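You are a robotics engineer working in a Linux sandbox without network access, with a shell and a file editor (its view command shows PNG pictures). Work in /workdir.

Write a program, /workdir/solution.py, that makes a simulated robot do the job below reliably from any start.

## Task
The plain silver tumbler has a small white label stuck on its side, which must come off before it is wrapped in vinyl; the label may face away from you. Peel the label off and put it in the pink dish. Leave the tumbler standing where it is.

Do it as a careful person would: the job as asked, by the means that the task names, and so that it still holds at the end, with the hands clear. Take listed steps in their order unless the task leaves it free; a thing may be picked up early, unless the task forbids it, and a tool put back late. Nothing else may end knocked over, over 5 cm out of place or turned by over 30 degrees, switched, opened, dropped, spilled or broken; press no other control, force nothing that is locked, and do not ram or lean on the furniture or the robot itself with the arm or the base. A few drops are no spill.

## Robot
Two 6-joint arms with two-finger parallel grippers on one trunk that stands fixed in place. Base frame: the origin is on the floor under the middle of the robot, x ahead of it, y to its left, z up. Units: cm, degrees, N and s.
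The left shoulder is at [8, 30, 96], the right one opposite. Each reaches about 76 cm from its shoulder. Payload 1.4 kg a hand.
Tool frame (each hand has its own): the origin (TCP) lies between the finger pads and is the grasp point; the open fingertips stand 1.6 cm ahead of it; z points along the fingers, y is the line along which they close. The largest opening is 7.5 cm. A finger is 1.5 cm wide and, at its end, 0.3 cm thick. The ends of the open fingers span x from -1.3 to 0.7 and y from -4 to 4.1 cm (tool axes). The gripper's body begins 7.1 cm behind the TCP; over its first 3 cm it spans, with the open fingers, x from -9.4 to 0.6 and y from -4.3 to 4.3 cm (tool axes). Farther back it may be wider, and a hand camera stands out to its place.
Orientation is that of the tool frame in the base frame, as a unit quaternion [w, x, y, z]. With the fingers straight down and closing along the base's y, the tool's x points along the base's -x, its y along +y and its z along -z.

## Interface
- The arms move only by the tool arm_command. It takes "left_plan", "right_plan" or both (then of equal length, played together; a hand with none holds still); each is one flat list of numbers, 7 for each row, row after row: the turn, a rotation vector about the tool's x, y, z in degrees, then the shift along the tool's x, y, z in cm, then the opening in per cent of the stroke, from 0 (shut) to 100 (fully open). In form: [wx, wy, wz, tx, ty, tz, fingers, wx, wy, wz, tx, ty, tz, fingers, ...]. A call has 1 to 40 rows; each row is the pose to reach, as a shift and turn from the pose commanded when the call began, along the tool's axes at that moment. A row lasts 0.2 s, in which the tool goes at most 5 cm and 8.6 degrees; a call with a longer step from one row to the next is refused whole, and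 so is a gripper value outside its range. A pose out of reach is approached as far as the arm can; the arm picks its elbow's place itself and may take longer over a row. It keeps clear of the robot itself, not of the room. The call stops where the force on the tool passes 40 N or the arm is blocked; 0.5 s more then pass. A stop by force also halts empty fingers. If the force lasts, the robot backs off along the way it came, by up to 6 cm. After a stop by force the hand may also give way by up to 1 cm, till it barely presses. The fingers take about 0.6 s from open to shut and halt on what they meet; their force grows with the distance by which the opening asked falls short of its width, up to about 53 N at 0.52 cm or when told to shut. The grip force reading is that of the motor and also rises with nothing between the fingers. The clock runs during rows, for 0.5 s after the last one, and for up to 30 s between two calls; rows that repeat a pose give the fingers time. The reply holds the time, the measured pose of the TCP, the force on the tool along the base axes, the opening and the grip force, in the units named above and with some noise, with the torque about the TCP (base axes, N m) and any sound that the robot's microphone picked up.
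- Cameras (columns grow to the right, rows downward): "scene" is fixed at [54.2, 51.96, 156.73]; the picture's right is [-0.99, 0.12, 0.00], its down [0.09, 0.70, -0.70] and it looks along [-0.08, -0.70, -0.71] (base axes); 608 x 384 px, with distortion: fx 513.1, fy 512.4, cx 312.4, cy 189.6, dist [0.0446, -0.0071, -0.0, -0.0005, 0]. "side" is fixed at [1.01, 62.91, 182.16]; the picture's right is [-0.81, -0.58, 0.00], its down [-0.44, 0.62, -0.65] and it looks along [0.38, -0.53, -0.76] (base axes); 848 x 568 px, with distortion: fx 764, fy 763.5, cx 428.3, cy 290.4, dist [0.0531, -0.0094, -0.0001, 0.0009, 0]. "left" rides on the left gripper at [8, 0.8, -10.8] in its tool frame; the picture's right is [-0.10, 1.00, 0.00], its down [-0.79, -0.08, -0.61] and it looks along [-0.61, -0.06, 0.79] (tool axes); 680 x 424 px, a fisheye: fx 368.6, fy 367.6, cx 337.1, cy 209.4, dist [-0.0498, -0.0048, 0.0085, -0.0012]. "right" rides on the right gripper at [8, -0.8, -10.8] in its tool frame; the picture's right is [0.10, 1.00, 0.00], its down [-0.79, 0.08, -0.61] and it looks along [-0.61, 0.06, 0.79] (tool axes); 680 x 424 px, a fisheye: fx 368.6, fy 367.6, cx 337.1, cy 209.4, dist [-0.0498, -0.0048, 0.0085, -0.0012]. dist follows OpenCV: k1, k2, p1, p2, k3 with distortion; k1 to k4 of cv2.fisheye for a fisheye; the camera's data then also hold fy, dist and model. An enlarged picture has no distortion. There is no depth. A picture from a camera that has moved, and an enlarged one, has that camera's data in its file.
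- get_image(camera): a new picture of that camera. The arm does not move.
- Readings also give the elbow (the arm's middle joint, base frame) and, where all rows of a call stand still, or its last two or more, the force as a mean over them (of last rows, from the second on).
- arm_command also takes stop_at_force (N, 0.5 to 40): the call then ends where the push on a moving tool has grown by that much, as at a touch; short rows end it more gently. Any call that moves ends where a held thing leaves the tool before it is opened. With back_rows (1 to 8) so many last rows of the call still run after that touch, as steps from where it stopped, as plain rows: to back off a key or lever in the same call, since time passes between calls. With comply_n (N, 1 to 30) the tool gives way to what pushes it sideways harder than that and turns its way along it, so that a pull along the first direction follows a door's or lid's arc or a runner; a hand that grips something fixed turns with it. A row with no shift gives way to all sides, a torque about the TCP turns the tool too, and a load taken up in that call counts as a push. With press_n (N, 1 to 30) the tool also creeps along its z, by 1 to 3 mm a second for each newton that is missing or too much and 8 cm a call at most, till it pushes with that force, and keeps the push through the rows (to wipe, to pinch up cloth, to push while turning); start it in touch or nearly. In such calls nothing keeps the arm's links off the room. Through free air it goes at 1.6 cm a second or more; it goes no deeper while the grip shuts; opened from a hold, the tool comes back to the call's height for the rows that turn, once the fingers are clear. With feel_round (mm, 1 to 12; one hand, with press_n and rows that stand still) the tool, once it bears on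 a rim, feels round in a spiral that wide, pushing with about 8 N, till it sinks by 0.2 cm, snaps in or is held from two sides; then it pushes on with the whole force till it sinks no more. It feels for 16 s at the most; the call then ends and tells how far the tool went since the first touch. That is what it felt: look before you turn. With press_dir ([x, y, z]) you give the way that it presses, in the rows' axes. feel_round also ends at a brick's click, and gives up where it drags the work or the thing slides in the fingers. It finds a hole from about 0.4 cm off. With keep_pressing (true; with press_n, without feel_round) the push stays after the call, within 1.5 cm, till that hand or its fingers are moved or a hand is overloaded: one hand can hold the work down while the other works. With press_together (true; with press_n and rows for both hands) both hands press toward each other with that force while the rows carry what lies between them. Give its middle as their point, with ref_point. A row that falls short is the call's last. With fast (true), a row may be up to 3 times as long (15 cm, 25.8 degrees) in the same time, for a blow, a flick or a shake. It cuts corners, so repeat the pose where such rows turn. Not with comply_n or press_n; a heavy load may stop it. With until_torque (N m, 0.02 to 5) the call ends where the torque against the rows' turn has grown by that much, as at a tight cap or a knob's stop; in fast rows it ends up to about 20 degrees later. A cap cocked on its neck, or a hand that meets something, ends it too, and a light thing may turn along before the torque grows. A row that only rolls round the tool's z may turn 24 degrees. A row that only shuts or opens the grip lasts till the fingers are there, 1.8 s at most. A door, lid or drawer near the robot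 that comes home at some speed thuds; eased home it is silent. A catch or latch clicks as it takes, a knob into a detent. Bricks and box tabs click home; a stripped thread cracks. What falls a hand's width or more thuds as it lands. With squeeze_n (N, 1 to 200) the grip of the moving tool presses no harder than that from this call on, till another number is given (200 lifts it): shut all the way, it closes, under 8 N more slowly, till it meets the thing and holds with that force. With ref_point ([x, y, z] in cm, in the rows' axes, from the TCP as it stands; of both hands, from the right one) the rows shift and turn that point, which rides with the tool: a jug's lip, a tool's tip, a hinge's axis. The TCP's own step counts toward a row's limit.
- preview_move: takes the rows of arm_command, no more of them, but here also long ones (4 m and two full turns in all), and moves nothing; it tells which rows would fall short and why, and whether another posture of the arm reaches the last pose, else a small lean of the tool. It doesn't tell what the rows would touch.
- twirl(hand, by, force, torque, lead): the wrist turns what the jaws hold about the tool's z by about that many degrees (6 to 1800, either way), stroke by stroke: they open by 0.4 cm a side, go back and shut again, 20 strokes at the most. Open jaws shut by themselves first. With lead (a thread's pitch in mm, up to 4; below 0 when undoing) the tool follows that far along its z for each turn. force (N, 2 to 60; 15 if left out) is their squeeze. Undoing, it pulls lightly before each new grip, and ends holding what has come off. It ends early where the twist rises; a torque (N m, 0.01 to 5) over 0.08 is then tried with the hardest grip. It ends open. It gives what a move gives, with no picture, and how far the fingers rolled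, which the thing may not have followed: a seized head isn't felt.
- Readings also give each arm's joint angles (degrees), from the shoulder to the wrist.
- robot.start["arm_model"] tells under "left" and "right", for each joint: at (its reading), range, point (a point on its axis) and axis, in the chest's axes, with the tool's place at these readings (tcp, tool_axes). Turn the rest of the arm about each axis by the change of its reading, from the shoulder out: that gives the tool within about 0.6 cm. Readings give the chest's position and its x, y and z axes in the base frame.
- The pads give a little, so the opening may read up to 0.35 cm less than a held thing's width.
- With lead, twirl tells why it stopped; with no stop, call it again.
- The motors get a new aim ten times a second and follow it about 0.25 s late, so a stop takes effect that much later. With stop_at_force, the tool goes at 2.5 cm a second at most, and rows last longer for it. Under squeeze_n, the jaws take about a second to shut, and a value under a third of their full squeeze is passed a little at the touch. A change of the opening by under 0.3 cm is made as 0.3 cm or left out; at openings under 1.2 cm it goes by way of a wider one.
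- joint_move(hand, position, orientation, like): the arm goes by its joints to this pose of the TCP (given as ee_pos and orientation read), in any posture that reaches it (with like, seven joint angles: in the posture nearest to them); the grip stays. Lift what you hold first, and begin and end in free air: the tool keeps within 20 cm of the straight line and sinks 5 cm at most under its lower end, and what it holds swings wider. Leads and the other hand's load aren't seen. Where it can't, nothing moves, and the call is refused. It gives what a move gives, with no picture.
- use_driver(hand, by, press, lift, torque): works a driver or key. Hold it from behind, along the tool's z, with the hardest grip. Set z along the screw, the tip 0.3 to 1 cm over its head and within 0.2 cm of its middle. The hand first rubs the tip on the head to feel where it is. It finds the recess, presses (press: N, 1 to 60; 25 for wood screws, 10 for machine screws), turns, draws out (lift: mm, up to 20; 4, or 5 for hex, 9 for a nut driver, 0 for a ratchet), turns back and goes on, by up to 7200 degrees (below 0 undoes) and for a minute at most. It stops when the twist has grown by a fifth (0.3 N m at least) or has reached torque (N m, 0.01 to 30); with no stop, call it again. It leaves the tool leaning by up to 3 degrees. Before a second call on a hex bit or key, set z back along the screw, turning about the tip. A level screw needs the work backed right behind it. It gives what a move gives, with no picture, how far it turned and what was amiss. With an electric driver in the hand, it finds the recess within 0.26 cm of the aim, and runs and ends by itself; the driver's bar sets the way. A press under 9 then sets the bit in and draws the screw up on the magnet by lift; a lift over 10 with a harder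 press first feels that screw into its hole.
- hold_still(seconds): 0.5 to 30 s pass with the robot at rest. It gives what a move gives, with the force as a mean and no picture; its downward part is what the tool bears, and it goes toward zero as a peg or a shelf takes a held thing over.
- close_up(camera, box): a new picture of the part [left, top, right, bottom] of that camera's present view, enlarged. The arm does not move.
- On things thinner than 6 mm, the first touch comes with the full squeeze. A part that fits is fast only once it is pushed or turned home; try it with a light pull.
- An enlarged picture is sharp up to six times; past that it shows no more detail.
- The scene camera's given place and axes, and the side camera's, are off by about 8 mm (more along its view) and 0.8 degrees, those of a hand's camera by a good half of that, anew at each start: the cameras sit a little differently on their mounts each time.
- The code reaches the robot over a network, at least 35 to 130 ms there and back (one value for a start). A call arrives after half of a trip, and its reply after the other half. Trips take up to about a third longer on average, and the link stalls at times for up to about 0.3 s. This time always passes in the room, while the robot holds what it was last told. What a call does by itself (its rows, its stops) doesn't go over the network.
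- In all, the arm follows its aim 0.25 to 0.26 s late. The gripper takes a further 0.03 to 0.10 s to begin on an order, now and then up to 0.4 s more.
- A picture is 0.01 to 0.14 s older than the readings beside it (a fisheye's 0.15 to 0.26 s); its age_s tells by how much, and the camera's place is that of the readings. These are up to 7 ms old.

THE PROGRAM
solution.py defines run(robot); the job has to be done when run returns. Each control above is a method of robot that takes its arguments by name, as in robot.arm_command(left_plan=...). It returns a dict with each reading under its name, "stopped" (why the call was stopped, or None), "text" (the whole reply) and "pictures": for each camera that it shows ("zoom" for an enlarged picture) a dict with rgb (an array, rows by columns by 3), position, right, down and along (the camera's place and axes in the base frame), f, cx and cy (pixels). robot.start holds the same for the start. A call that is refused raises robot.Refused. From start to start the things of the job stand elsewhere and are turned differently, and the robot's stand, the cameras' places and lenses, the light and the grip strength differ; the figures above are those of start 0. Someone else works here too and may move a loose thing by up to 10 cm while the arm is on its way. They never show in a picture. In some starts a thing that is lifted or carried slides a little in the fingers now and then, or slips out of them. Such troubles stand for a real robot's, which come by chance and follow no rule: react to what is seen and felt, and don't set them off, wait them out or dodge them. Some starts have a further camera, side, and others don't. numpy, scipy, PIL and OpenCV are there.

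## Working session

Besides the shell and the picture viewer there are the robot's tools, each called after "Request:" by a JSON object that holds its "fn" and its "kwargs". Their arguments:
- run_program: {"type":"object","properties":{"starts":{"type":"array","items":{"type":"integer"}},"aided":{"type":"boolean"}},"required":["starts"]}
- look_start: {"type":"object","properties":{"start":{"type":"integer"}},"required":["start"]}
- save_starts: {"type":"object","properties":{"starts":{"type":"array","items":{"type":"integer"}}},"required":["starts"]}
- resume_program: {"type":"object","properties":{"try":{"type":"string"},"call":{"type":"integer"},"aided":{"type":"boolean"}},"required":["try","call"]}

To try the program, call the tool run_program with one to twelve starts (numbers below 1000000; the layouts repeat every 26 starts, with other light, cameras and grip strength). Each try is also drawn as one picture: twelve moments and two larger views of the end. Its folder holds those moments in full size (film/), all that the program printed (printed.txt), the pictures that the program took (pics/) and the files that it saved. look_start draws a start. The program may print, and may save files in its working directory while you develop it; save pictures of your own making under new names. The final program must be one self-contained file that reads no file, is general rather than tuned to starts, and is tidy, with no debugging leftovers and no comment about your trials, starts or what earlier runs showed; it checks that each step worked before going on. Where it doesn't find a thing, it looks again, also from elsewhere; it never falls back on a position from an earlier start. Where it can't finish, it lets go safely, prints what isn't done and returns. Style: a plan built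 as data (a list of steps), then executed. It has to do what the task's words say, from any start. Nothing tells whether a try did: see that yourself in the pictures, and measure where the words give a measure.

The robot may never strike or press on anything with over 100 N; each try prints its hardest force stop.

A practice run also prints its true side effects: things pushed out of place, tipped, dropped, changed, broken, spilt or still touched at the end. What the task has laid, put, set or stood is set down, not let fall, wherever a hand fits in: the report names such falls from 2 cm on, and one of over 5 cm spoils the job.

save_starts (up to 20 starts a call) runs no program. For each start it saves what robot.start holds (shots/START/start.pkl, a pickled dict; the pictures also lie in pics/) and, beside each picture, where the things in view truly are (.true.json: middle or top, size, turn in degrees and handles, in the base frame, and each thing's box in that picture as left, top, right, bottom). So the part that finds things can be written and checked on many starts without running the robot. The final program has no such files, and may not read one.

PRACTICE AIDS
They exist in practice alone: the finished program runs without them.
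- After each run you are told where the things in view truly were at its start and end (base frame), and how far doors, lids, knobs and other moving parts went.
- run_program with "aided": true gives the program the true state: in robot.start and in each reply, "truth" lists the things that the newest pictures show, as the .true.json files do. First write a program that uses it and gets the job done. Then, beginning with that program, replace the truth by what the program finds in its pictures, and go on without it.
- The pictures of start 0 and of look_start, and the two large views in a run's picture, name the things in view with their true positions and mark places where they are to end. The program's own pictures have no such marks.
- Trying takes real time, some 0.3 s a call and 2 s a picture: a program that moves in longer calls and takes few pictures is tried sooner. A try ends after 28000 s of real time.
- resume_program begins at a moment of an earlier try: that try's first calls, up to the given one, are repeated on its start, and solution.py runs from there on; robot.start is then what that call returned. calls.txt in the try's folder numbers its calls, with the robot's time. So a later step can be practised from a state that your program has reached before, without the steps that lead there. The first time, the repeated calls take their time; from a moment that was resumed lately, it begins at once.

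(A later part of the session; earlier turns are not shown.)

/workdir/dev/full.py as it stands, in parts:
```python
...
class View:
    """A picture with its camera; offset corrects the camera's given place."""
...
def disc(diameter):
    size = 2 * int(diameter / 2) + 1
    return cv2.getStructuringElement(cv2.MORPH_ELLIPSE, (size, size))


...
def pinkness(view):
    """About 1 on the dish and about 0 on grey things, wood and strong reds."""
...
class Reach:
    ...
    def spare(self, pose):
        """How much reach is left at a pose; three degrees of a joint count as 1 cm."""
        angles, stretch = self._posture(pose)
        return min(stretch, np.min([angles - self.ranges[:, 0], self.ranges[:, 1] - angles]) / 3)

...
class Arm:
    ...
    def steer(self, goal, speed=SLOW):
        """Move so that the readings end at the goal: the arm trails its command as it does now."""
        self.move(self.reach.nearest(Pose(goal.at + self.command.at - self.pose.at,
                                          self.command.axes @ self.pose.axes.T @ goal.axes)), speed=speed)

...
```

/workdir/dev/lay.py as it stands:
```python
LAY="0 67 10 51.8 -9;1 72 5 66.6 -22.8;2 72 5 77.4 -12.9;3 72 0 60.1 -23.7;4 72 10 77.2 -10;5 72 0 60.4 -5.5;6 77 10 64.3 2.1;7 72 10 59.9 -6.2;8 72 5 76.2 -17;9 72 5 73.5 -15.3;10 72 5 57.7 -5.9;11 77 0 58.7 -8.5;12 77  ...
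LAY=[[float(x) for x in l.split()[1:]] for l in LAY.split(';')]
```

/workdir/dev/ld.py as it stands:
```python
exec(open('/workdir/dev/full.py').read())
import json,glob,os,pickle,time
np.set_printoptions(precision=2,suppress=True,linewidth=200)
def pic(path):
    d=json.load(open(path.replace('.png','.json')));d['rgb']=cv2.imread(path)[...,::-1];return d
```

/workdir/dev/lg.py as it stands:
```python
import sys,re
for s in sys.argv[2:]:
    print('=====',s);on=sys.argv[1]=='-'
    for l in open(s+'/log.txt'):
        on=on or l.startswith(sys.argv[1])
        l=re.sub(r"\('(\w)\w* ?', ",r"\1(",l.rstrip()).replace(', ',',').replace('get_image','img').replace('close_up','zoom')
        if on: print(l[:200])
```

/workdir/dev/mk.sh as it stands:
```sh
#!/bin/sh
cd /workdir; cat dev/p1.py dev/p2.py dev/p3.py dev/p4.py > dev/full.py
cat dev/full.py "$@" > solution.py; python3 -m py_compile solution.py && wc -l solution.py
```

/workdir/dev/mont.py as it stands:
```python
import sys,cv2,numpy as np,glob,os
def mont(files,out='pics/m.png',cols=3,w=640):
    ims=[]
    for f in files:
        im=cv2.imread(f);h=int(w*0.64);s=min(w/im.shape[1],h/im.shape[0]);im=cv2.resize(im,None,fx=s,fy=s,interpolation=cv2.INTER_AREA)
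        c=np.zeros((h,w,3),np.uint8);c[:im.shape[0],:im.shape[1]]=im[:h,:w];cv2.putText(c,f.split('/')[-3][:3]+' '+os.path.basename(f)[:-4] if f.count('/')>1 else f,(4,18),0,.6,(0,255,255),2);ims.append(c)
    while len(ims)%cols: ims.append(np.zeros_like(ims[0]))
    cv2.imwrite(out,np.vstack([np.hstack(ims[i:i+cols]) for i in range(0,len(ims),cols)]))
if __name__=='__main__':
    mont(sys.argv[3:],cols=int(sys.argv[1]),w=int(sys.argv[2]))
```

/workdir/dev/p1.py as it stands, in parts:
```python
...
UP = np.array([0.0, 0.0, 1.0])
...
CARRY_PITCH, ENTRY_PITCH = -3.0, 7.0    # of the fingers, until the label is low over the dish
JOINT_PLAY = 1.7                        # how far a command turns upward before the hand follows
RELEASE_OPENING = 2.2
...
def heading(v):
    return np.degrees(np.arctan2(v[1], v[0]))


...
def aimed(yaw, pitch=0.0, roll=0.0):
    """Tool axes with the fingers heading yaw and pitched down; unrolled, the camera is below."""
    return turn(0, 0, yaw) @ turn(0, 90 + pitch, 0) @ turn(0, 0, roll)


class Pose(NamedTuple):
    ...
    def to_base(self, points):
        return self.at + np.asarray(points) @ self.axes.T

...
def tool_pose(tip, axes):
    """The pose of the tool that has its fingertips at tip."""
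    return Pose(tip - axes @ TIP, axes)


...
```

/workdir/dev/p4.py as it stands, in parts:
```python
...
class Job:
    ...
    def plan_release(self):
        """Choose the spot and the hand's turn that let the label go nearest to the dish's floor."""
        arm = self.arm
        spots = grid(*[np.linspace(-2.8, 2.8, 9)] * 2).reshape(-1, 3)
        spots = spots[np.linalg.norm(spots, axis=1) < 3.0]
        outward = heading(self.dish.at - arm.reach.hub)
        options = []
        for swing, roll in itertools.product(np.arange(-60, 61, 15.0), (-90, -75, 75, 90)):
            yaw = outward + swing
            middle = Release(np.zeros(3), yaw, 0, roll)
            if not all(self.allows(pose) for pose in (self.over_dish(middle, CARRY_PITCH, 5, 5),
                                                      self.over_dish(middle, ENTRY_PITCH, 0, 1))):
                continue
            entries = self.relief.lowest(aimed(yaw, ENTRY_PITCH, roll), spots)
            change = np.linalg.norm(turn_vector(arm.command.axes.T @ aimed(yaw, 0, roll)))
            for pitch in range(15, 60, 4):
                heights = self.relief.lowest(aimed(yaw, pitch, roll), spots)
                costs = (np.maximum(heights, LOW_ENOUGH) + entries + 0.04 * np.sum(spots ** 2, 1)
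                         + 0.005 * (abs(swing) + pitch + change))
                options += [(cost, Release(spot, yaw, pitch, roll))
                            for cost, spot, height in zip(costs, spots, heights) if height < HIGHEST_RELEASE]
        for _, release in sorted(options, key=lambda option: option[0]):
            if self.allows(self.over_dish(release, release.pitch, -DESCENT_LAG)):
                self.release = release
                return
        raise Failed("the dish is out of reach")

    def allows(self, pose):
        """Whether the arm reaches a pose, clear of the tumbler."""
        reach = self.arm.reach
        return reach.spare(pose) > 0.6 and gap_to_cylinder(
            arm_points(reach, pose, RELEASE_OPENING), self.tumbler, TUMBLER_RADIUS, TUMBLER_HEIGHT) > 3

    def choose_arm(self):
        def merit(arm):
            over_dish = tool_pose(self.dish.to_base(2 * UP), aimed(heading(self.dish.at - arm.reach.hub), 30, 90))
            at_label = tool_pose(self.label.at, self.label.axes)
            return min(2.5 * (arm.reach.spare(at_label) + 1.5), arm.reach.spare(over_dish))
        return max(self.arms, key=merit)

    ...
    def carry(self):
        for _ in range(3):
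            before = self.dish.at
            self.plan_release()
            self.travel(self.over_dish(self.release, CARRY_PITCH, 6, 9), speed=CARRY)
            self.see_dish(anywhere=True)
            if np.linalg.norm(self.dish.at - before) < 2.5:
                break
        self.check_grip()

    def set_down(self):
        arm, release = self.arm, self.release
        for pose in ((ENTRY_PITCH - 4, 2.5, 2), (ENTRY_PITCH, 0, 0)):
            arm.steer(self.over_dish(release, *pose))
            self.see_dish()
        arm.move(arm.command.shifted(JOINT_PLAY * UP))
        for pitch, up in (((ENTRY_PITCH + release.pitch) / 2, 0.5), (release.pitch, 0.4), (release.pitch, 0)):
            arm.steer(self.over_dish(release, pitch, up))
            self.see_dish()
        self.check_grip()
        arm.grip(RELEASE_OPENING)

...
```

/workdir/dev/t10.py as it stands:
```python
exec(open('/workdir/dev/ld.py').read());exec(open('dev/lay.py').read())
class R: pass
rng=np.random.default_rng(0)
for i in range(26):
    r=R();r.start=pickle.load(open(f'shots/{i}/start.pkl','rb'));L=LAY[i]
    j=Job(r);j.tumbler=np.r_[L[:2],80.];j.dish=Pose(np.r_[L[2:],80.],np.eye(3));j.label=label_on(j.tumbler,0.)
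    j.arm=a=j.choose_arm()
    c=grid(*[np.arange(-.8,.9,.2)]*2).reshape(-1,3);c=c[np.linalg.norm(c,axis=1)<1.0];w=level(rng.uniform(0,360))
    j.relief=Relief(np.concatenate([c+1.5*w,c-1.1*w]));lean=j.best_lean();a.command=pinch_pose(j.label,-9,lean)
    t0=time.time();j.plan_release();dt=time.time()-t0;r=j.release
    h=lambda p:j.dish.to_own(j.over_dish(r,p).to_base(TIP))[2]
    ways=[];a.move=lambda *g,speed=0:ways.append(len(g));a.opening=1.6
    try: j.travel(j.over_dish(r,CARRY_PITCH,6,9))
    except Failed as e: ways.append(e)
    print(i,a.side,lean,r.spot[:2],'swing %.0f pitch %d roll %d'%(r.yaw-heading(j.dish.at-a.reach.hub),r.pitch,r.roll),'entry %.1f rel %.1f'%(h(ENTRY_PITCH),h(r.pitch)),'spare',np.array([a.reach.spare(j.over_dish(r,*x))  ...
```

```bash
cd /workdir && python3 - <<'E'
import re
p=open('dev/p4.py').read()
p=p.replace("""            if not all(self.allows(pose) for pose in (self.over_dish(middle, CARRY_PITCH, 5, 5),
                                                      self.over_dish(middle, ENTRY_PITCH, 0, 1))):
                continue
""","""            if not all(self.allows(self.over_dish(middle, *stage)) for stage in (HOVER, *ENTRY)):
                continue
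""")
p=p.replace("self.over_dish(self.release, CARRY_PITCH, 6, 9)","self.over_dish(self.release, *HOVER)")
p=p.replace("""        for pose in ((ENTRY_PITCH - 4, 2.5, 2), (ENTRY_PITCH, 0, 0)):
            arm.steer(self.over_dish(release, *pose))""","""        for stage in ENTRY:
            arm.steer(self.over_dish(release, *stage))""")
p=p.replace("""            over_dish = tool_pose(self.dish.to_base(2 * UP), aimed(heading(self.dish.at - arm.reach.hub), 30, 90))
            at_label = tool_pose(self.label.at, self.label.axes)
            return min(2.5 * (arm.reach.spare(at_label) + 1.5), arm.reach.spare(over_dish))
""","""            outward = heading(self.dish.at - arm.reach.hub)
            over_dish, in_dish = (arm.reach.spare(tool_pose(self.dish.at + height * UP, aimed(outward, pitch, 90)))
                                  for height, pitch in ((10, CARRY_PITCH), (2, 30)))
            at_label = arm.reach.spare(tool_pose(self.label.at, self.label.axes))
            return min(2.5 * (at_label + 1.5), over_dish + 5, in_dish)
""")
p=p.replace("for pitch in range(15, 60, 4)","for pitch in range(15, 52, 4)")
p=p.replace("+ 0.005 * (abs(swing) + pitch + change))","+ 0.005 * (abs(swing) + 2 * pitch + change))")
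open('dev/p4.py','w').write(p)
p=open('dev/p1.py').read()
p=p.replace("JOINT_PLAY =","HOVER = (CARRY_PITCH, 5.5, 3)            # pitch, and how far above and behind the lowest pose\nENTRY = ((ENTRY_PITCH - 4, 2.2, 1), (ENTRY_PITCH, 0, 0))\nJOINT_PLAY =")
open('dev/p1.py','w').write(p)
p=open('dev/t10.py').read()
p=p.replace("j.over_dish(r,CARRY_PITCH,6,9)","j.over_dish(r,*HOVER)").replace("((CARRY_PITCH,6,9),(3,2.5,2),(ENTRY_PITCH,),(r.pitch,))","(HOVER,*ENTRY,(r.pitch,))")
open('dev/t10.py','w').write(p)
E
dev/mk.sh dev/dbg.py && python3 dev/t10.py
```

```text
931 solution.py
0 left (4, 0) [-0.7  0. ] swing 0 pitch 51 roll 75 entry 5.9 rel 2.4 spare [2.31 4.88 6.49 8.41] [3] 0.4s
1 right (4, 0) [-0.7  0. ] swing 0 pitch 51 roll 75 entry 5.9 rel 2.4 spare [2.65 5.24 6.86 7.78] [3] 0.5s
2 right (4, 0) [-1.4 -0.7] swing 15 pitch 39 roll -75 entry 5.6 rel 3.4 spare [9.17 8.41 7.12 1.3 ] [3] 0.5s
3 right (4, 0) [-1.4  0. ] swing -15 pitch 51 roll -75 entry 5.8 rel 2.6 spare [ 0.11  2.62  4.41 12.72] [3] 0.2s
4 right (-4, 0) [-2.1  0. ] swing 0 pitch 39 roll 75 entry 5.5 rel 3.6 spare [9.6  7.75 6.42 0.54] [3] 0.6s
5 left (4, 0) [-1.4  0.7] swing 15 pitch 51 roll 75 entry 5.7 rel 2.6 spare [ 5.84  8.61 10.51  2.69] [3] 0.4s
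6 left (4, 0) [-0.7  0.7] swing 0 pitch 51 roll 75 entry 5.9 rel 2.4 spare [4.55 7.16 8.93 4.45] [3] 0.4s
7 left (4, 0) [-0.7  0.7] swing 0 pitch 51 roll -75 entry 5.9 rel 2.4 spare [4.72 7.33 9.11 4.18] [1] 0.4s
8 right (4, 0) [-1.4 -0.7] swing 15 pitch 47 roll -75 entry 5.6 rel 3.1 spare [ 7.87 10.4   9.11  0.57] [3] 0.4s
9 right (4, 0) [-1.4 -0.7] swing 0 pitch 51 roll 75 entry 5.7 rel 2.6 spare [ 6.86  9.55 10.7   0.56] [3] 0.4s
10 left (4, 0) [-1.4 -0.7] swing 0 pitch 51 roll -75 entry 5.9 rel 2.4 spare [3.64 6.19 7.93 6.03] [1] 0.4s
11 left (4, 0) [0.  1.4] swing 0 pitch 51 roll 75 entry 5.9 rel 2.5 spare [4.95 7.57 9.35 3.75] [1] 0.4s
12 right (-8, 0) [-0.7 -0.7] swing 15 pitch 51 roll 75 entry 5.8 rel 2.4 spare [ 1.13  3.78  5.5  10.98] [1] 0.3s
13 right (-8, 0) [-1.4  0. ] swing 0 pitch 51 roll 75 entry 5.8 rel 2.6 spare [4.09 6.59 8.36 5.23] [1] 0.5s
14 right (-8, 0) [-2.1 -0.7] swing 0 pitch 35 roll -90 entry 5.5 rel 3.9 spare [8.19 5.94 4.68 0.76] [1] 1.0s
15 right (-4, 0) [-0.7  0.7] swing -15 pitch 51 roll 75 entry 5.9 rel 2.4 spare [3.7  6.39 8.08 6.13] [3] 0.5s
16 right (4, 0) [-0.7 -0.7] swing 0 pitch 51 roll -75 entry 5.9 rel 2.4 spare [3.51 6.06 7.79 6.29] [3] 0.5s
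17 left (4, 0) [0.  1.4] swing 0 pitch 51 roll 75 entry 5.9 rel 2.4 spare [4.55 7.15 8.9  4.48] [3] 0.3s
18 right (4, 0) [-0.7 -0.7] swing 15 pitch 51 roll -75 entry 5.9 rel 2.3 spare [ 6.54  9.33 11.21  1.27] [3] 0.4s
19 right (-4, 0) [-0.7 -0.7] swing 0 pitch 51 roll -75 entry 5.9 rel 2.4 spare [ 0.38  2.78  4.43 11.77] [3] 0.4s
20 right (4, 0) [-1.4  0. ] swing 0 pitch 51 roll 75 entry 5.8 rel 2.6 spare [4.93 7.48 9.29 3.79] [3] 0.4s
21 right (4, 0) [-1.4  0.7] swing 0 pitch 51 roll 75 entry 5.8 rel 2.6 spare [1.51 3.86 5.56 9.76] [3] 0.5s
22 right (4, 0) [-0.7  0.7] swing -15 pitch 51 roll 75 entry 5.9 rel 2.3 spare [ 1.29  3.88  5.49 10.38] [3] 0.5s
23 right (-8, 0) [-0.7  0.7] swing -15 pitch 51 roll 75 entry 5.9 rel 2.3 spare [4.9  7.58 9.4  4.04] [1] 0.4s
24 left (4, 0) [-0.7  1.4] swing 15 pitch 51 roll 75 entry 5.8 rel 2.4 spare [ 6.17  9.01 10.87  2.15] [3] 0.3s
25 left (4, 0) [-1.4  1.4] swing 0 pitch 51 roll -75 entry 5.6 rel 2.9 spare [2.41 4.71 6.45 8.15] [1] 0.4s
```

Request:
{"fn": "run_program", "kwargs": {"starts": [0,5,23,2], "aided": true}}

```text
start 0: the program ran to its end; ended at 67 s after 41 calls; force stops 0; side effects: none; picture: runs/022_start0/film.png
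truly, at the start (base frame, cm): size label middle [63.3, 10.0, 95.0], turned -90.0 degrees; scrap dish middle [51.8, -9.0, 81.5], turned -112.0 degrees; vinyl wad middle [51.3, -10.4, 81.1], turned -112.0 degrees; vinyl wad middle [52.3, -8.0, 81.0], turned -112.0 degrees; blank tumbler middle [67.0, 10.0, 90.2], turned -180.0 degrees; vinyl squeegee middle [74.0, -40.1, 80.5], turned -82.0 degrees; resin ball middle [75.2, 47.9, 82.3], turned -90.0 degrees; tumbler cradle middle [79.5, -27.0, 82.1], turned -90.0 degrees; vinyl overhang middle [79.2, 20.1, 83.6], its own corners [[78.7, 20.2, 80.0], [78.7, 20.2, 80.0], [79.6, 19.9, 80.0], [79.6, 19.9, 80.0]], 39% lying open; paint brush middle [79.5, -48.0, 80.4], turned -2.0 degrees
truly, at the end (base frame, cm): size label middle [51.0, -9.0, 81.1], turned -104.0 degrees; scrap dish middle [51.8, -9.0, 81.5], turned -112.0 degrees; vinyl wad middle [51.3, -10.4, 81.1], turned -112.0 degrees; vinyl wad middle [52.3, -7.9, 81.0], turned -114.0 degrees; blank tumbler middle [67.0, 10.0, 90.2], turned 179.0 degrees; vinyl squeegee middle [74.0, -40.1, 80.5], turned -82.0 degrees; tumbler cradle middle [79.5, -27.0, 82.1], turned -90.0 degrees; resin ball middle [75.2, 47.9, 82.3], turned -90.0 degrees; vinyl overhang middle [79.2, 20.1, 83.6], its own corners [[78.7, 20.2, 80.0], [78.7, 20.2, 80.0], [79.6, 19.9, 80.0], [79.6, 19.9, 80.0]], 39% lying open; paint brush middle [79.5, -48.0, 80.4], turned -2.0 degrees
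truly, parts that move: weeding pen button slides from 0 (shut) to 5 (open) mm: -0 at the start, -0 to -0 on the way, -0 at the end

start 5: the program ran to its end; ended at 10 s after 7 calls; force stops 0; side effects: none; picture: runs/022_start5/film.png
truly, at the start (base frame, cm): size label middle [68.3, 0.0, 95.0], turned -90.0 degrees; scrap dish middle [60.4, -5.5, 81.5], turned -87.0 degrees; vinyl wad middle [60.5, -7.0, 81.1], turned -87.0 degrees; vinyl wad middle [60.4, -4.4, 81.0], turned -87.0 degrees; resin ball middle [80.2, 37.9, 82.3], turned -90.0 degrees; blank tumbler middle [72.0, 0.0, 90.2], turned -180.0 degrees
truly, at the end (base frame, cm): size label middle [68.3, 0.0, 95.0], turned -90.0 degrees; scrap dish middle [60.4, -5.5, 81.5], turned -87.0 degrees; vinyl wad middle [60.4, -4.4, 81.0], turned -87.0 degrees; vinyl wad middle [60.5, -7.0, 81.1], turned -87.0 degrees; blank tumbler middle [72.0, 0.0, 90.2], turned -180.0 degrees; vinyl overhang middle [84.2, 10.1, 83.6], its own corners [[83.7, 10.2, 80.0], [83.7, 10.2, 80.0], [84.6, 9.9, 80.0], [84.6, 9.9, 80.0]], 39% lying open
failed: the fingertips can't be made out

start 23: the program ran to its end; ended at 49 s after 31 calls; force stops 0; side effects: size label is still touched; picture: runs/022_start23/film.png
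truly, at the start (base frame, cm): size label middle [73.3, 5.0, 95.0], turned -90.0 degrees; scrap dish middle [71.3, -24.0, 81.5], turned 16.0 degrees; vinyl wad middle [70.2, -24.2, 81.0], turned 16.0 degrees; vinyl wad middle [72.7, -23.6, 81.1], turned 16.0 degrees; blank tumbler middle [77.0, 5.0, 90.2], turned -180.0 degrees
truly, at the end (base frame, cm): size label middle [68.5, -21.0, 84.1], turned -162.0 degrees; scrap dish middle [71.3, -24.0, 81.5], turned 16.0 degrees; vinyl wad middle [70.2, -24.2, 81.0], turned 16.0 degrees; vinyl wad middle [72.7, -23.6, 81.1], turned 16.0 degrees; tumbler cradle middle [89.5, -32.0, 82.1], turned -90.0 degrees; blank tumbler middle [77.1, 5.0, 90.2], turned 180.0 degrees; vinyl squeegee middle [84.0, -45.1, 80.5], turned -82.0 degrees; paint brush middle [89.5, -53.0, 80.4], turned -2.0 degrees; weeding pen middle [105.9, -6.5, 80.7], turned 21.0 degrees; weeding pen button middle [103.4, -0.3, 80.6], slid to -0.0 (shut 0.0, open 0.5); long vinyl strip middle [95.3, 9.9, 81.2], its own corners [[99.4, 7.1, 82.6], [90.0, 13.5, 80.2], [90.4, 13.9, 80.1], [99.5, 7.1, 82.1]], 100% lying open; vinyl overhang middle [89.2, 15.1, 83.6], its own corners [[88.7, 15.2, 80.0], [88.7, 15.2, 80.0], [89.6, 14.9, 80.0], [89.6, 14.9, 80.0]], 39% lying open; snowflake tumbler middle [98.8, 11.3, 83.7], turned -111.0 degrees
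truly, parts that move: weeding pen button slides from 0 (shut) to 5 (open) mm: -0 at the start, -0 to -0 on the way, -0 at the end
failed: the dish is not where it was

start 2: the program ran to its end; ended at 46 s after 28 calls; force stops 0; side effects: size label is still touched; picture: runs/022_start2/film.png
truly, at the start (base frame, cm): size label middle [68.3, 5.0, 95.0], turned -90.0 degrees; scrap dish middle [77.4, -12.9, 81.5], turned 147.0 degrees; blank tumbler middle [72.0, 5.0, 90.2], turned -180.0 degrees; vinyl wad middle [76.1, -12.1, 81.1], turned 147.0 degrees; vinyl wad middle [78.3, -13.6, 81.0], turned 147.0 degrees; resin ball middle [80.2, 42.9, 82.3], turned -90.0 degrees; vinyl squeegee middle [79.0, -45.1, 80.5], turned -82.0 degrees
truly, at the end (base frame, cm): size label middle [75.7, -13.7, 85.3], turned -114.0 degrees; scrap dish middle [77.4, -12.9, 81.5], turned 147.0 degrees; vinyl wad middle [76.1, -12.1, 81.1], turned 147.0 degrees; blank tumbler middle [72.0, 5.0, 90.2], turned 180.0 degrees; tumbler cradle middle [84.5, -32.0, 82.1], turned -90.0 degrees; weeding pen middle [100.9, -6.5, 80.7], turned 21.0 degrees; weeding pen button middle [98.4, -0.3, 80.6], slid to -0.0 (shut 0.0, open 0.5); long vinyl strip middle [90.3, 9.9, 81.2], its own corners [[94.4, 7.1, 82.6], [85.0, 13.5, 80.2], [85.4, 13.9, 80.1], [94.5, 7.1, 82.1]], 100% lying open; vinyl overhang middle [84.2, 15.1, 83.6], its own corners [[83.7, 15.2, 80.0], [83.7, 15.2, 80.0], [84.6, 14.9, 80.0], [84.6, 14.9, 80.0]], 39% lying open; snowflake tumbler middle [93.8, 11.3, 83.7], turned -111.0 degrees; vinyl squeegee middle [79.0, -45.1, 80.5], turned -82.0 degrees; paint brush middle [84.5, -53.0, 80.4], turned -2.0 degrees; vinyl sheet middle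 [114.3, -6.5, 80.0], its own corners [[96.3, -5.4, 80.0], [109.6, -24.0, 80.0], [132.3, -7.7, 80.0], [118.9, 10.9, 80.0]], 100% lying open; sanding block middle [106.0, -41.5, 81.5], turned 0.0 degrees; resin ball middle [80.2, 42.9, 82.3], turned -90.0 degrees
truly, parts that move: weeding pen button slides from 0 (shut) to 5 (open) mm: -0 at the start, -0 to -0 on the way, -0 at the end
failed: the dish is not where it was
```

```bash
cd /workdir && python3 dev/lg.py 'carry' runs/022_start0 runs/022_start23 runs/022_start2; python3 dev/lg.py - runs/022_start5; ls runs/022_start5/pics runs/022_start23/pics runs/022_start2/pics | tr '\n' ' '
```

```text
===== runs/022_start0
carry it to the dish
  #23 t=40.0 left [48.26,-6.25,92.16] w=1.57
  #24 img [s([49.3,-7.0,91.6],-142.0,93),s([51.8,-9.0,81.5],-112.0,0),b([67.0,10.0,90.2],179.0,0)]
     dish [ 52.23 -10.02  80.26] tilt [-2.68 -0.19] tip [-2.78  2.1  12.13] pitch -3 low 7.10 plan [-0.7  0. ] [-41.  47. -75.] spare 1.3
set it down
  #25 t=42.6 left [49.56,-7.88,89.23] w=1.57
  #26 img [s([50.6,-8.6,88.6],-126.0,89),s([51.8,-9.0,81.5],-112.0,0),b([67.0,10.0,90.2],179.0,0)]
     dish [51.61 -9.52 80.24] tilt [-4.38 -0.26] tip [-0.86 -0.18  8.98] pitch 3 low 6.40 plan [-0.7  0. ] [-41.  47. -75.] spare 4.0
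  #27 t=45.0 left [49.74,-8.1,86.44] w=1.57
  #28 img [s([50.7,-8.8,85.7],-110.0,85),s([51.8,-9.0,81.5],-112.0,0),b([67.0,10.0,90.2],179.0,0)]
     dish [51.25 -9.19 80.33] tilt [-3.3   0.46] tip [-0.42 -0.37  5.97] pitch 6 low 6.16 plan [-0.7  0. ] [-41.  47. -75.] spare 4.9
  #29 t=46.5 left [49.8,-8.11,86.93] w=1.57
  #30 t=48.6 left [49.22,-7.72,85.12] w=1.57
  #31 img [s([49.9,-8.2,83.9],-68.0,63),s([51.8,-9.0,81.5],-112.0,0),b([67.0,10.0,90.2],179.0,0)]
     dish [52.31 -9.65 80.23] tilt [-1.11 -0.78] tip [-2.04  0.82  4.21] pitch 27 low 4.27 plan [-0.7  0. ] [-41.  47. -75.] spare 14.3
  #32 t=50.7 left [50.97,-8.86,85.75] w=1.57
  #33 img [s([51.5,-9.1,84.3],-62.0,45),s([51.8,-9.0,81.5],-112.0,0),b([67.0,10.0,90.2],179.0,0)]
     dish [52.15 -9.7  79.92] tilt [-1.23 -2.03] tip [-0.23 -0.09  4.71] pitch 46 low 2.90 plan [-0.7  0. ] [-41.  47. -75.] spare 9.5
  #34 t=52.8 left [51.05,-8.97,83.9] w=1.57
  #35 img [s([51.6,-9.2,82.4],-63.0,44),s([51.8,-9.0,81.5],-112.0,0),b([67.0,10.0,90.2],179.0,0)]
     dish [51.83 -9.49 80.23] tilt [ 1.1  -0.85] tip [ 0.05 -0.22  2.53] pitch 45 low 2.93 plan [-0.7  0. ] [-41.  47. -75.] spare 9.9
  #36 t=54.9 left [51.05,-8.98,83.89] w=2.18
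clear the hand
  #37 t=57.9 left [50.54,-8.75,86.78] w=2.18
  #38 t=62.3 left [46.0,-4.31,97.01] w=2.18
  #39 img [s([51.0,-9.0,81.1],-104.0,29),s([51.8,-9.0,81.5],-112.0,0),b([67.0,10.0,90.2],179.0,0)]
     dish [52.11 -9.83 80.06] tilt [-2.08 -0.52] tip [-5.42  4.48 15.74] pitch 61 low 2.44 plan [-0.7  0. ] [-41.  47. -75.] spare 2.8
  #40 zoom [s([51.0,-9.0,81.1],-104.0,29),s([51.8,-9.0,81.5],-112.0,0),b([67.0,10.0,90.2],179.0,0)]
  #41 t=66.5 left [39.65,29.73,100.33] w=2.18
===== runs/022_start23
carry it to the dish
  #23 t=40.2 right [66.75,-20.78,91.86] w=1.57
  #24 img [s([68.2,-20.4,91.6],-90.0,90),s([71.3,-24.0,81.5],16.0,0),b([77.1,5.0,90.2],180.0,0)]
     dish [ 71.73 -24.34  79.92] tilt [ 0.69 -0.84] tip [-3.21  3.53 12.01] pitch -2 low 7.16 plan [0.  2.1] [-10.  51.  75.] spare 5.1
set it down
  #25 t=42.9 right [69.08,-21.98,88.98] w=1.57
  #26 img [s([70.5,-21.5,88.6],-106.0,86),s([71.3,-24.0,81.5],16.0,0),b([77.1,5.0,90.2],180.0,0)]
     dish [ 70.86 -24.15  79.93] tilt [ 0.3  -4.04] tip [0.44 2.05 8.96] pitch 6 low 6.17 plan [0.  2.1] [-10.  51.  75.] spare 7.7
  #27 t=45.4 right [68.93,-22.0,85.65] w=1.57
  #28 img [s([70.4,-21.6,85.2],-114.0,84),s([71.3,-24.0,81.5],16.0,0),b([77.1,5.0,90.2],180.0,0)]
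     dish [ 69.23 -23.38  80.06] tilt [ 1.4  -1.44] tip [1.43 1.35 5.4 ] pitch 5 low 6.72 plan [0.  2.1] [-10.  51.  75.] spare 7.2
  #29 t=46.9 right [68.89,-22.0,86.14] w=1.57
  #30 t=49.0 right [67.41,-21.4,85.16] w=1.57
  #31 img [s([68.5,-21.0,84.1],-162.0,59),s([71.3,-24.0,81.5],16.0,0),b([77.1,5.0,90.2],180.0,0)]
failed: the dish is not where it was
===== runs/022_start2
carry it to the dish
  #23 t=40.2 right [72.87,-13.04,92.29] w=1.56
  #24 img [s([73.5,-12.9,92.7],-84.0,92),s([77.4,-12.9,81.5],147.0,0),b([72.0,5.0,90.2],180.0,0)]
     dish [ 77.99 -12.52  79.29] tilt [0.92 1.81] tip [-3.93 -0.24 12.88] pitch -3 low 7.21 plan [-1.4 -1.4] [-1. 35. 75.] spare 9.0
set it down
  #25 t=43.3 right [74.39,-14.0,88.23] w=1.56
  #26 img [s([75.1,-13.9,88.5],-99.0,87),s([77.4,-12.9,81.5],147.0,0),b([72.0,5.0,90.2],180.0,0)]
     dish [ 77.9  -12.26  79.3 ] tilt [0.39 1.21] tip [-2.1  -1.61  8.77] pitch 3 low 5.74 plan [-1.4 -1.4] [-1. 35. 75.] spare 7.5
  #27 t=45.7 right [75.01,-13.79,85.2] w=1.56
  #28 img [s([75.7,-13.7,85.3],-114.0,83),s([77.4,-12.9,81.5],147.0,0),b([72.0,5.0,90.2],180.0,0)]
failed: the dish is not where it was
===== runs/022_start5
find the tumbler and the dish
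  #1 img [s([68.3,0.0,95.0],-90.0,90),s([60.4,-5.5,81.5],-87.0,0),b([72.0,0.0,90.2],-180.0,0)]
  #2 img [s([68.3,0.0,95.0],-90.0,90),s([60.4,-5.5,81.5],-87.0,0),b([72.0,0.0,90.2],-180.0,0)]
look into the dish
  #3 t=3.4 left [39.61,29.67,100.32] w=7.5
  #4 t=7.2 left [51.91,-0.44,95.18] w=7.5
  #5 img [s([68.3,0.0,95.0],-90.0,90),s([60.4,-5.5,81.5],-87.0,0),b([72.0,0.0,90.2],-180.0,0)]
     dish [60.21 -6.3  80.49] tilt [-2.8   0.32] tip [-7.6   4.67 13.59] pitch 52 low 0.00 plan spare 5.4
find the label
  #6 t=10.4 left [46.42,-0.96,99.44] w=7.5
  #7 zoom [s([68.3,0.0,95.0],-90.0,90),s([60.4,-5.5,81.5],-87.0,0),b([72.0,0.0,90.2],-180.0,0)]
failed: the fingertips can't be made out
runs/022_start2/pics: 000_left.json 000_left.png 000_right.json 000_right.png 000_scene.json 000_scene.png 000_side.json 000_side.png 001_scene.json 001_scene.png 002_side.json 002_side.png 006_right.json 006_right.png 008_zoom.json 008_zoom.png 009_zoom.json 009_zoom.png 010_zoom.json 010_zoom.png 013_zoom.json 013_zoom.png 015_zoom.json 015_zoom.png 017_zoom.json 017_zoom.png 020_zoom.json 020_zoom.png 022_zoom.json 022_zoom.png 030_right.json 030_right.png 032_right.json 032_right.png 035_right.json 035_right.png  runs/022_start23/pics: 000_left.json 000_left.png 000_right.json 000_right.png 000_scene.json 000_scene.png 000_side.json 000_side.png 001_scene.json 001_scene.png 002_side.json 002_side.png 006_right.json 006_right.png 008_zoom.json 008_zoom.png 009_zoom.json 009_zoom.png 010_zoom.json 010_zoom.png 013_zoom.json 013_zoom.png 015_zoom.json 015_zoom.png 017_zoom.json 017_zoom.png 020_zoom.json 020_zoom.png 022_zoom.json 022_zoom.png 030_right.json 030_right.png 032_right.json 032_right.png 035_right.json 035_right.png 038_right.json 038_right.png  runs/022_start5/pics: 000_left.json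 000_left.png 000_right.json 000_right.png 000_scene.json 000_scene.png 000_side.json 000_side.png 001_scene.json 001_scene.png 002_side.json 002_side.png 006_left.json 006_left.png 008_zoom.json 008_zoom.png 
```

```bash
cd /workdir && python3 dev/mont.py 3 600 runs/022_start23/pics/03[258]_right.png runs/022_start2/pics/03[25]_right.png runs/022_start5/pics/008_zoom.png
```

```text
(no output)
```

View /workdir/pics/m.png

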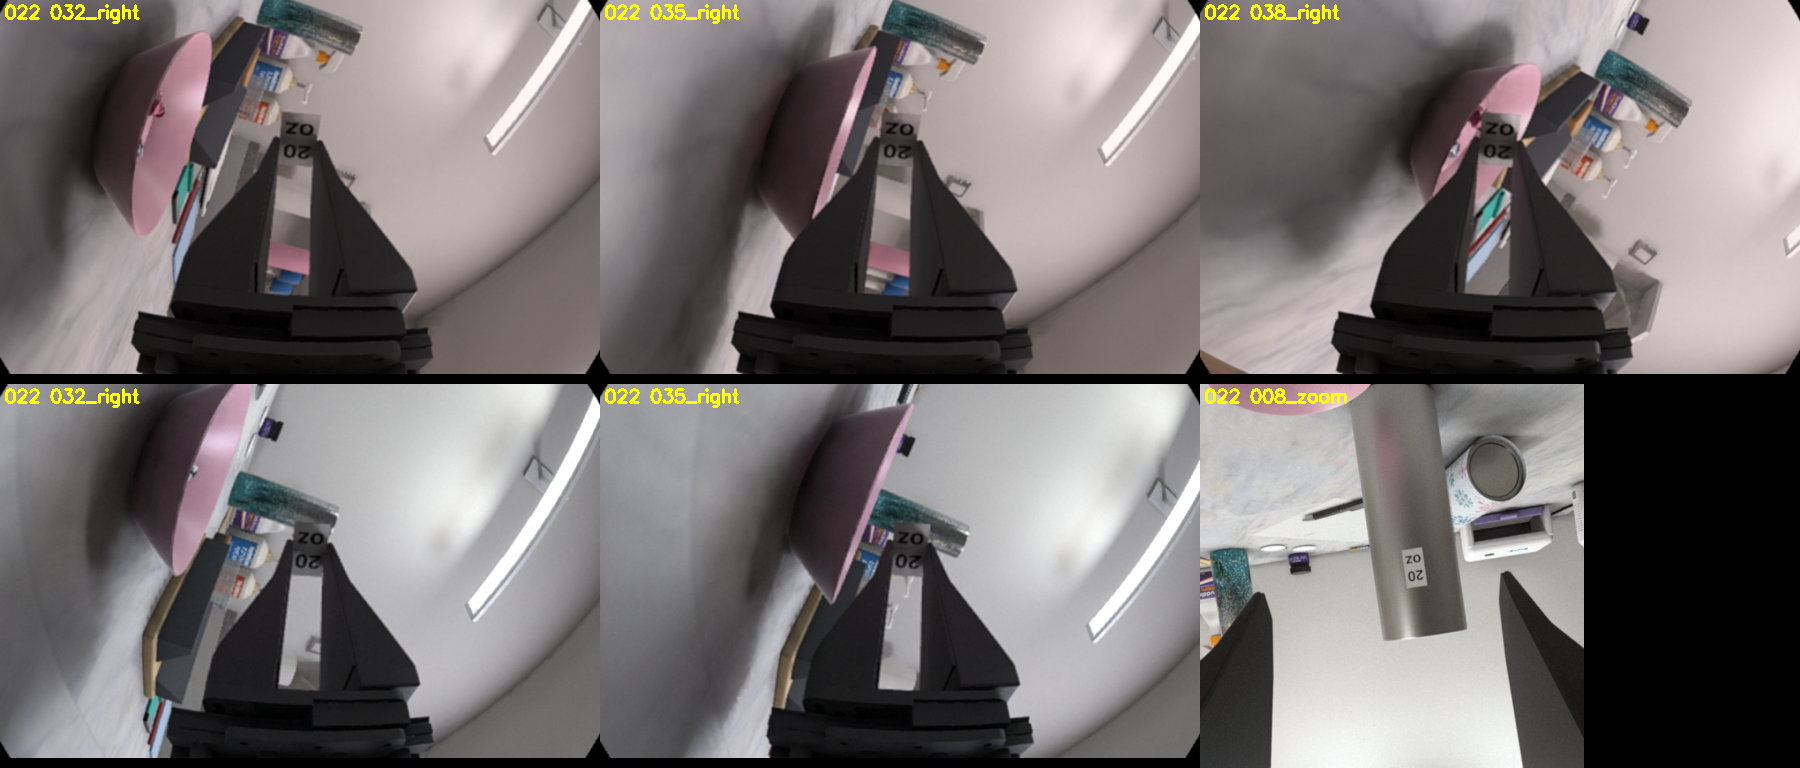

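```bash
cd /workdir && cat > dev/t12.py <<'E'
exec(open('/workdir/dev/ld.py').read())
import sys
fs=sys.argv[1:];out=[]
for f in fs:
    v=View(pic(f));p=pinkness(v)
    im=np.ascontiguousarray(np.clip(v.rgb[...,::-1]*1.3,0,255).astype(np.uint8))
    m=cv2.morphologyEx((p>0.5).astype(np.uint8),cv2.MORPH_OPEN,disc(5))
    cv2.drawContours(im,cv2.findContours(m,cv2.RETR_EXTERNAL,cv2.CHAIN_APPROX_NONE)[0],-1,(0,255,0),1)
    out.append(im[:,:460])
while len(out)%3: out.append(0*out[0])
cv2.imwrite('pics/m.png',np.vstack([np.hstack(out[i:i+3]) for i in range(0,len(out),3)]))
E
python3 dev/t12.py runs/022_start23/pics/03[258]_right.png runs/022_start2/pics/03[025]_right.png
```

```text
(no output)
```

View /workdir/pics/m.png

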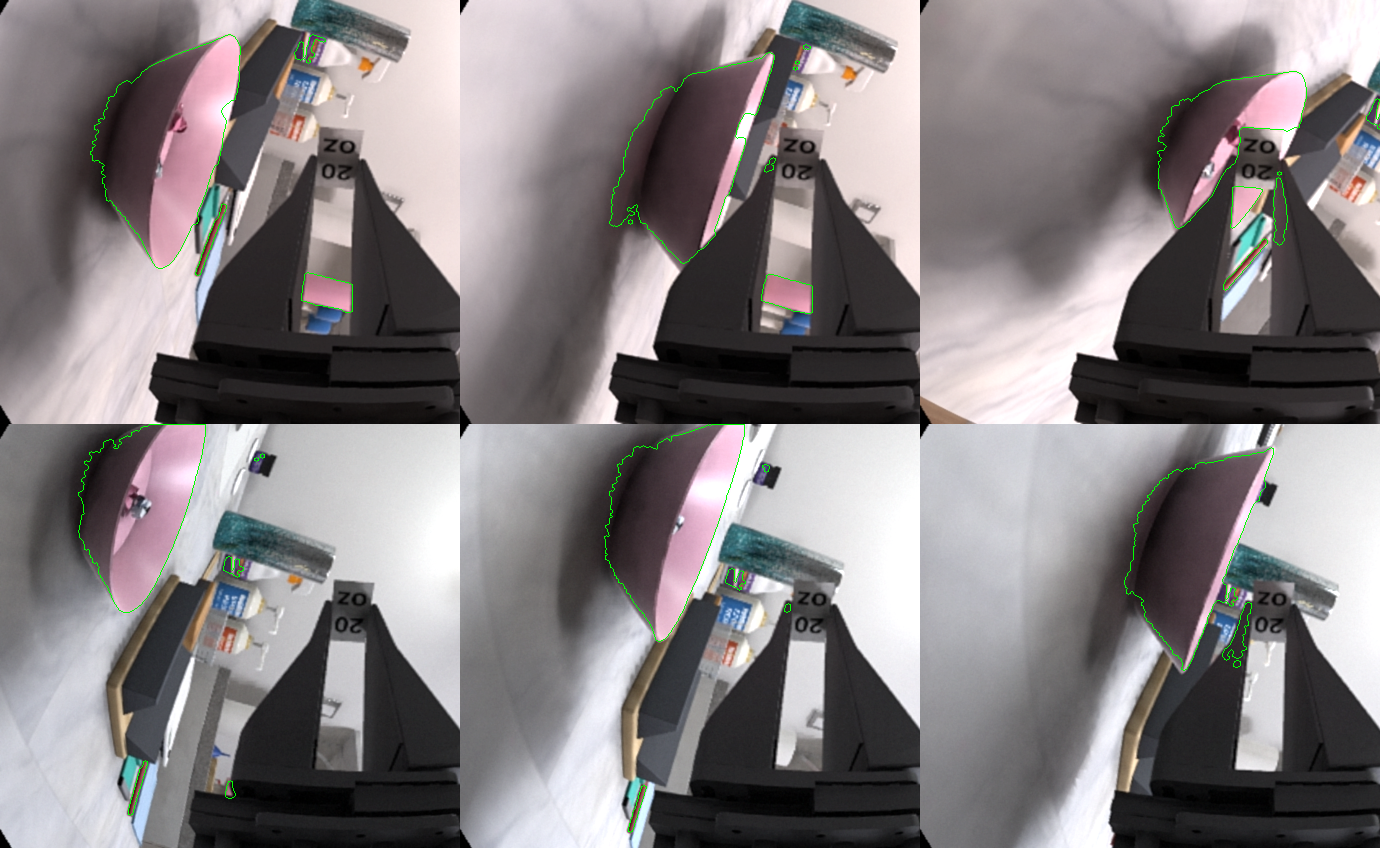

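```bash
cd /workdir && ls runs/022_start0/pics | grep png | tr '\n' ' '; for d in runs/015_start{2,6,13}; do echo; echo $d; ls $d/pics | grep png | tail -4 | tr '\n' ' '; done; python3 dev/mont.py 3 600 runs/022_start0/pics/006_left.png $(ls runs/022_start0/pics/*png | tail -5)
```

```text
000_left.png 000_right.png 000_scene.png 000_side.png 001_scene.png 002_side.png 006_left.png 008_zoom.png 009_zoom.png 010_zoom.png 013_zoom.png 015_zoom.png 017_zoom.png 020_zoom.png 022_zoom.png 030_left.png 032_left.png 034_left.png 038_left.png 041_left.png 043_left.png 048_left.png 049_zoom.png 
runs/015_start2
031_right.png 033_right.png 036_right.png 038_right.png 
runs/015_start6
041_left.png 046_left.png 048_zoom.png 049_zoom.png 
runs/015_start13
041_right.png 046_right.png 049_zoom.png 050_zoom.png 
```

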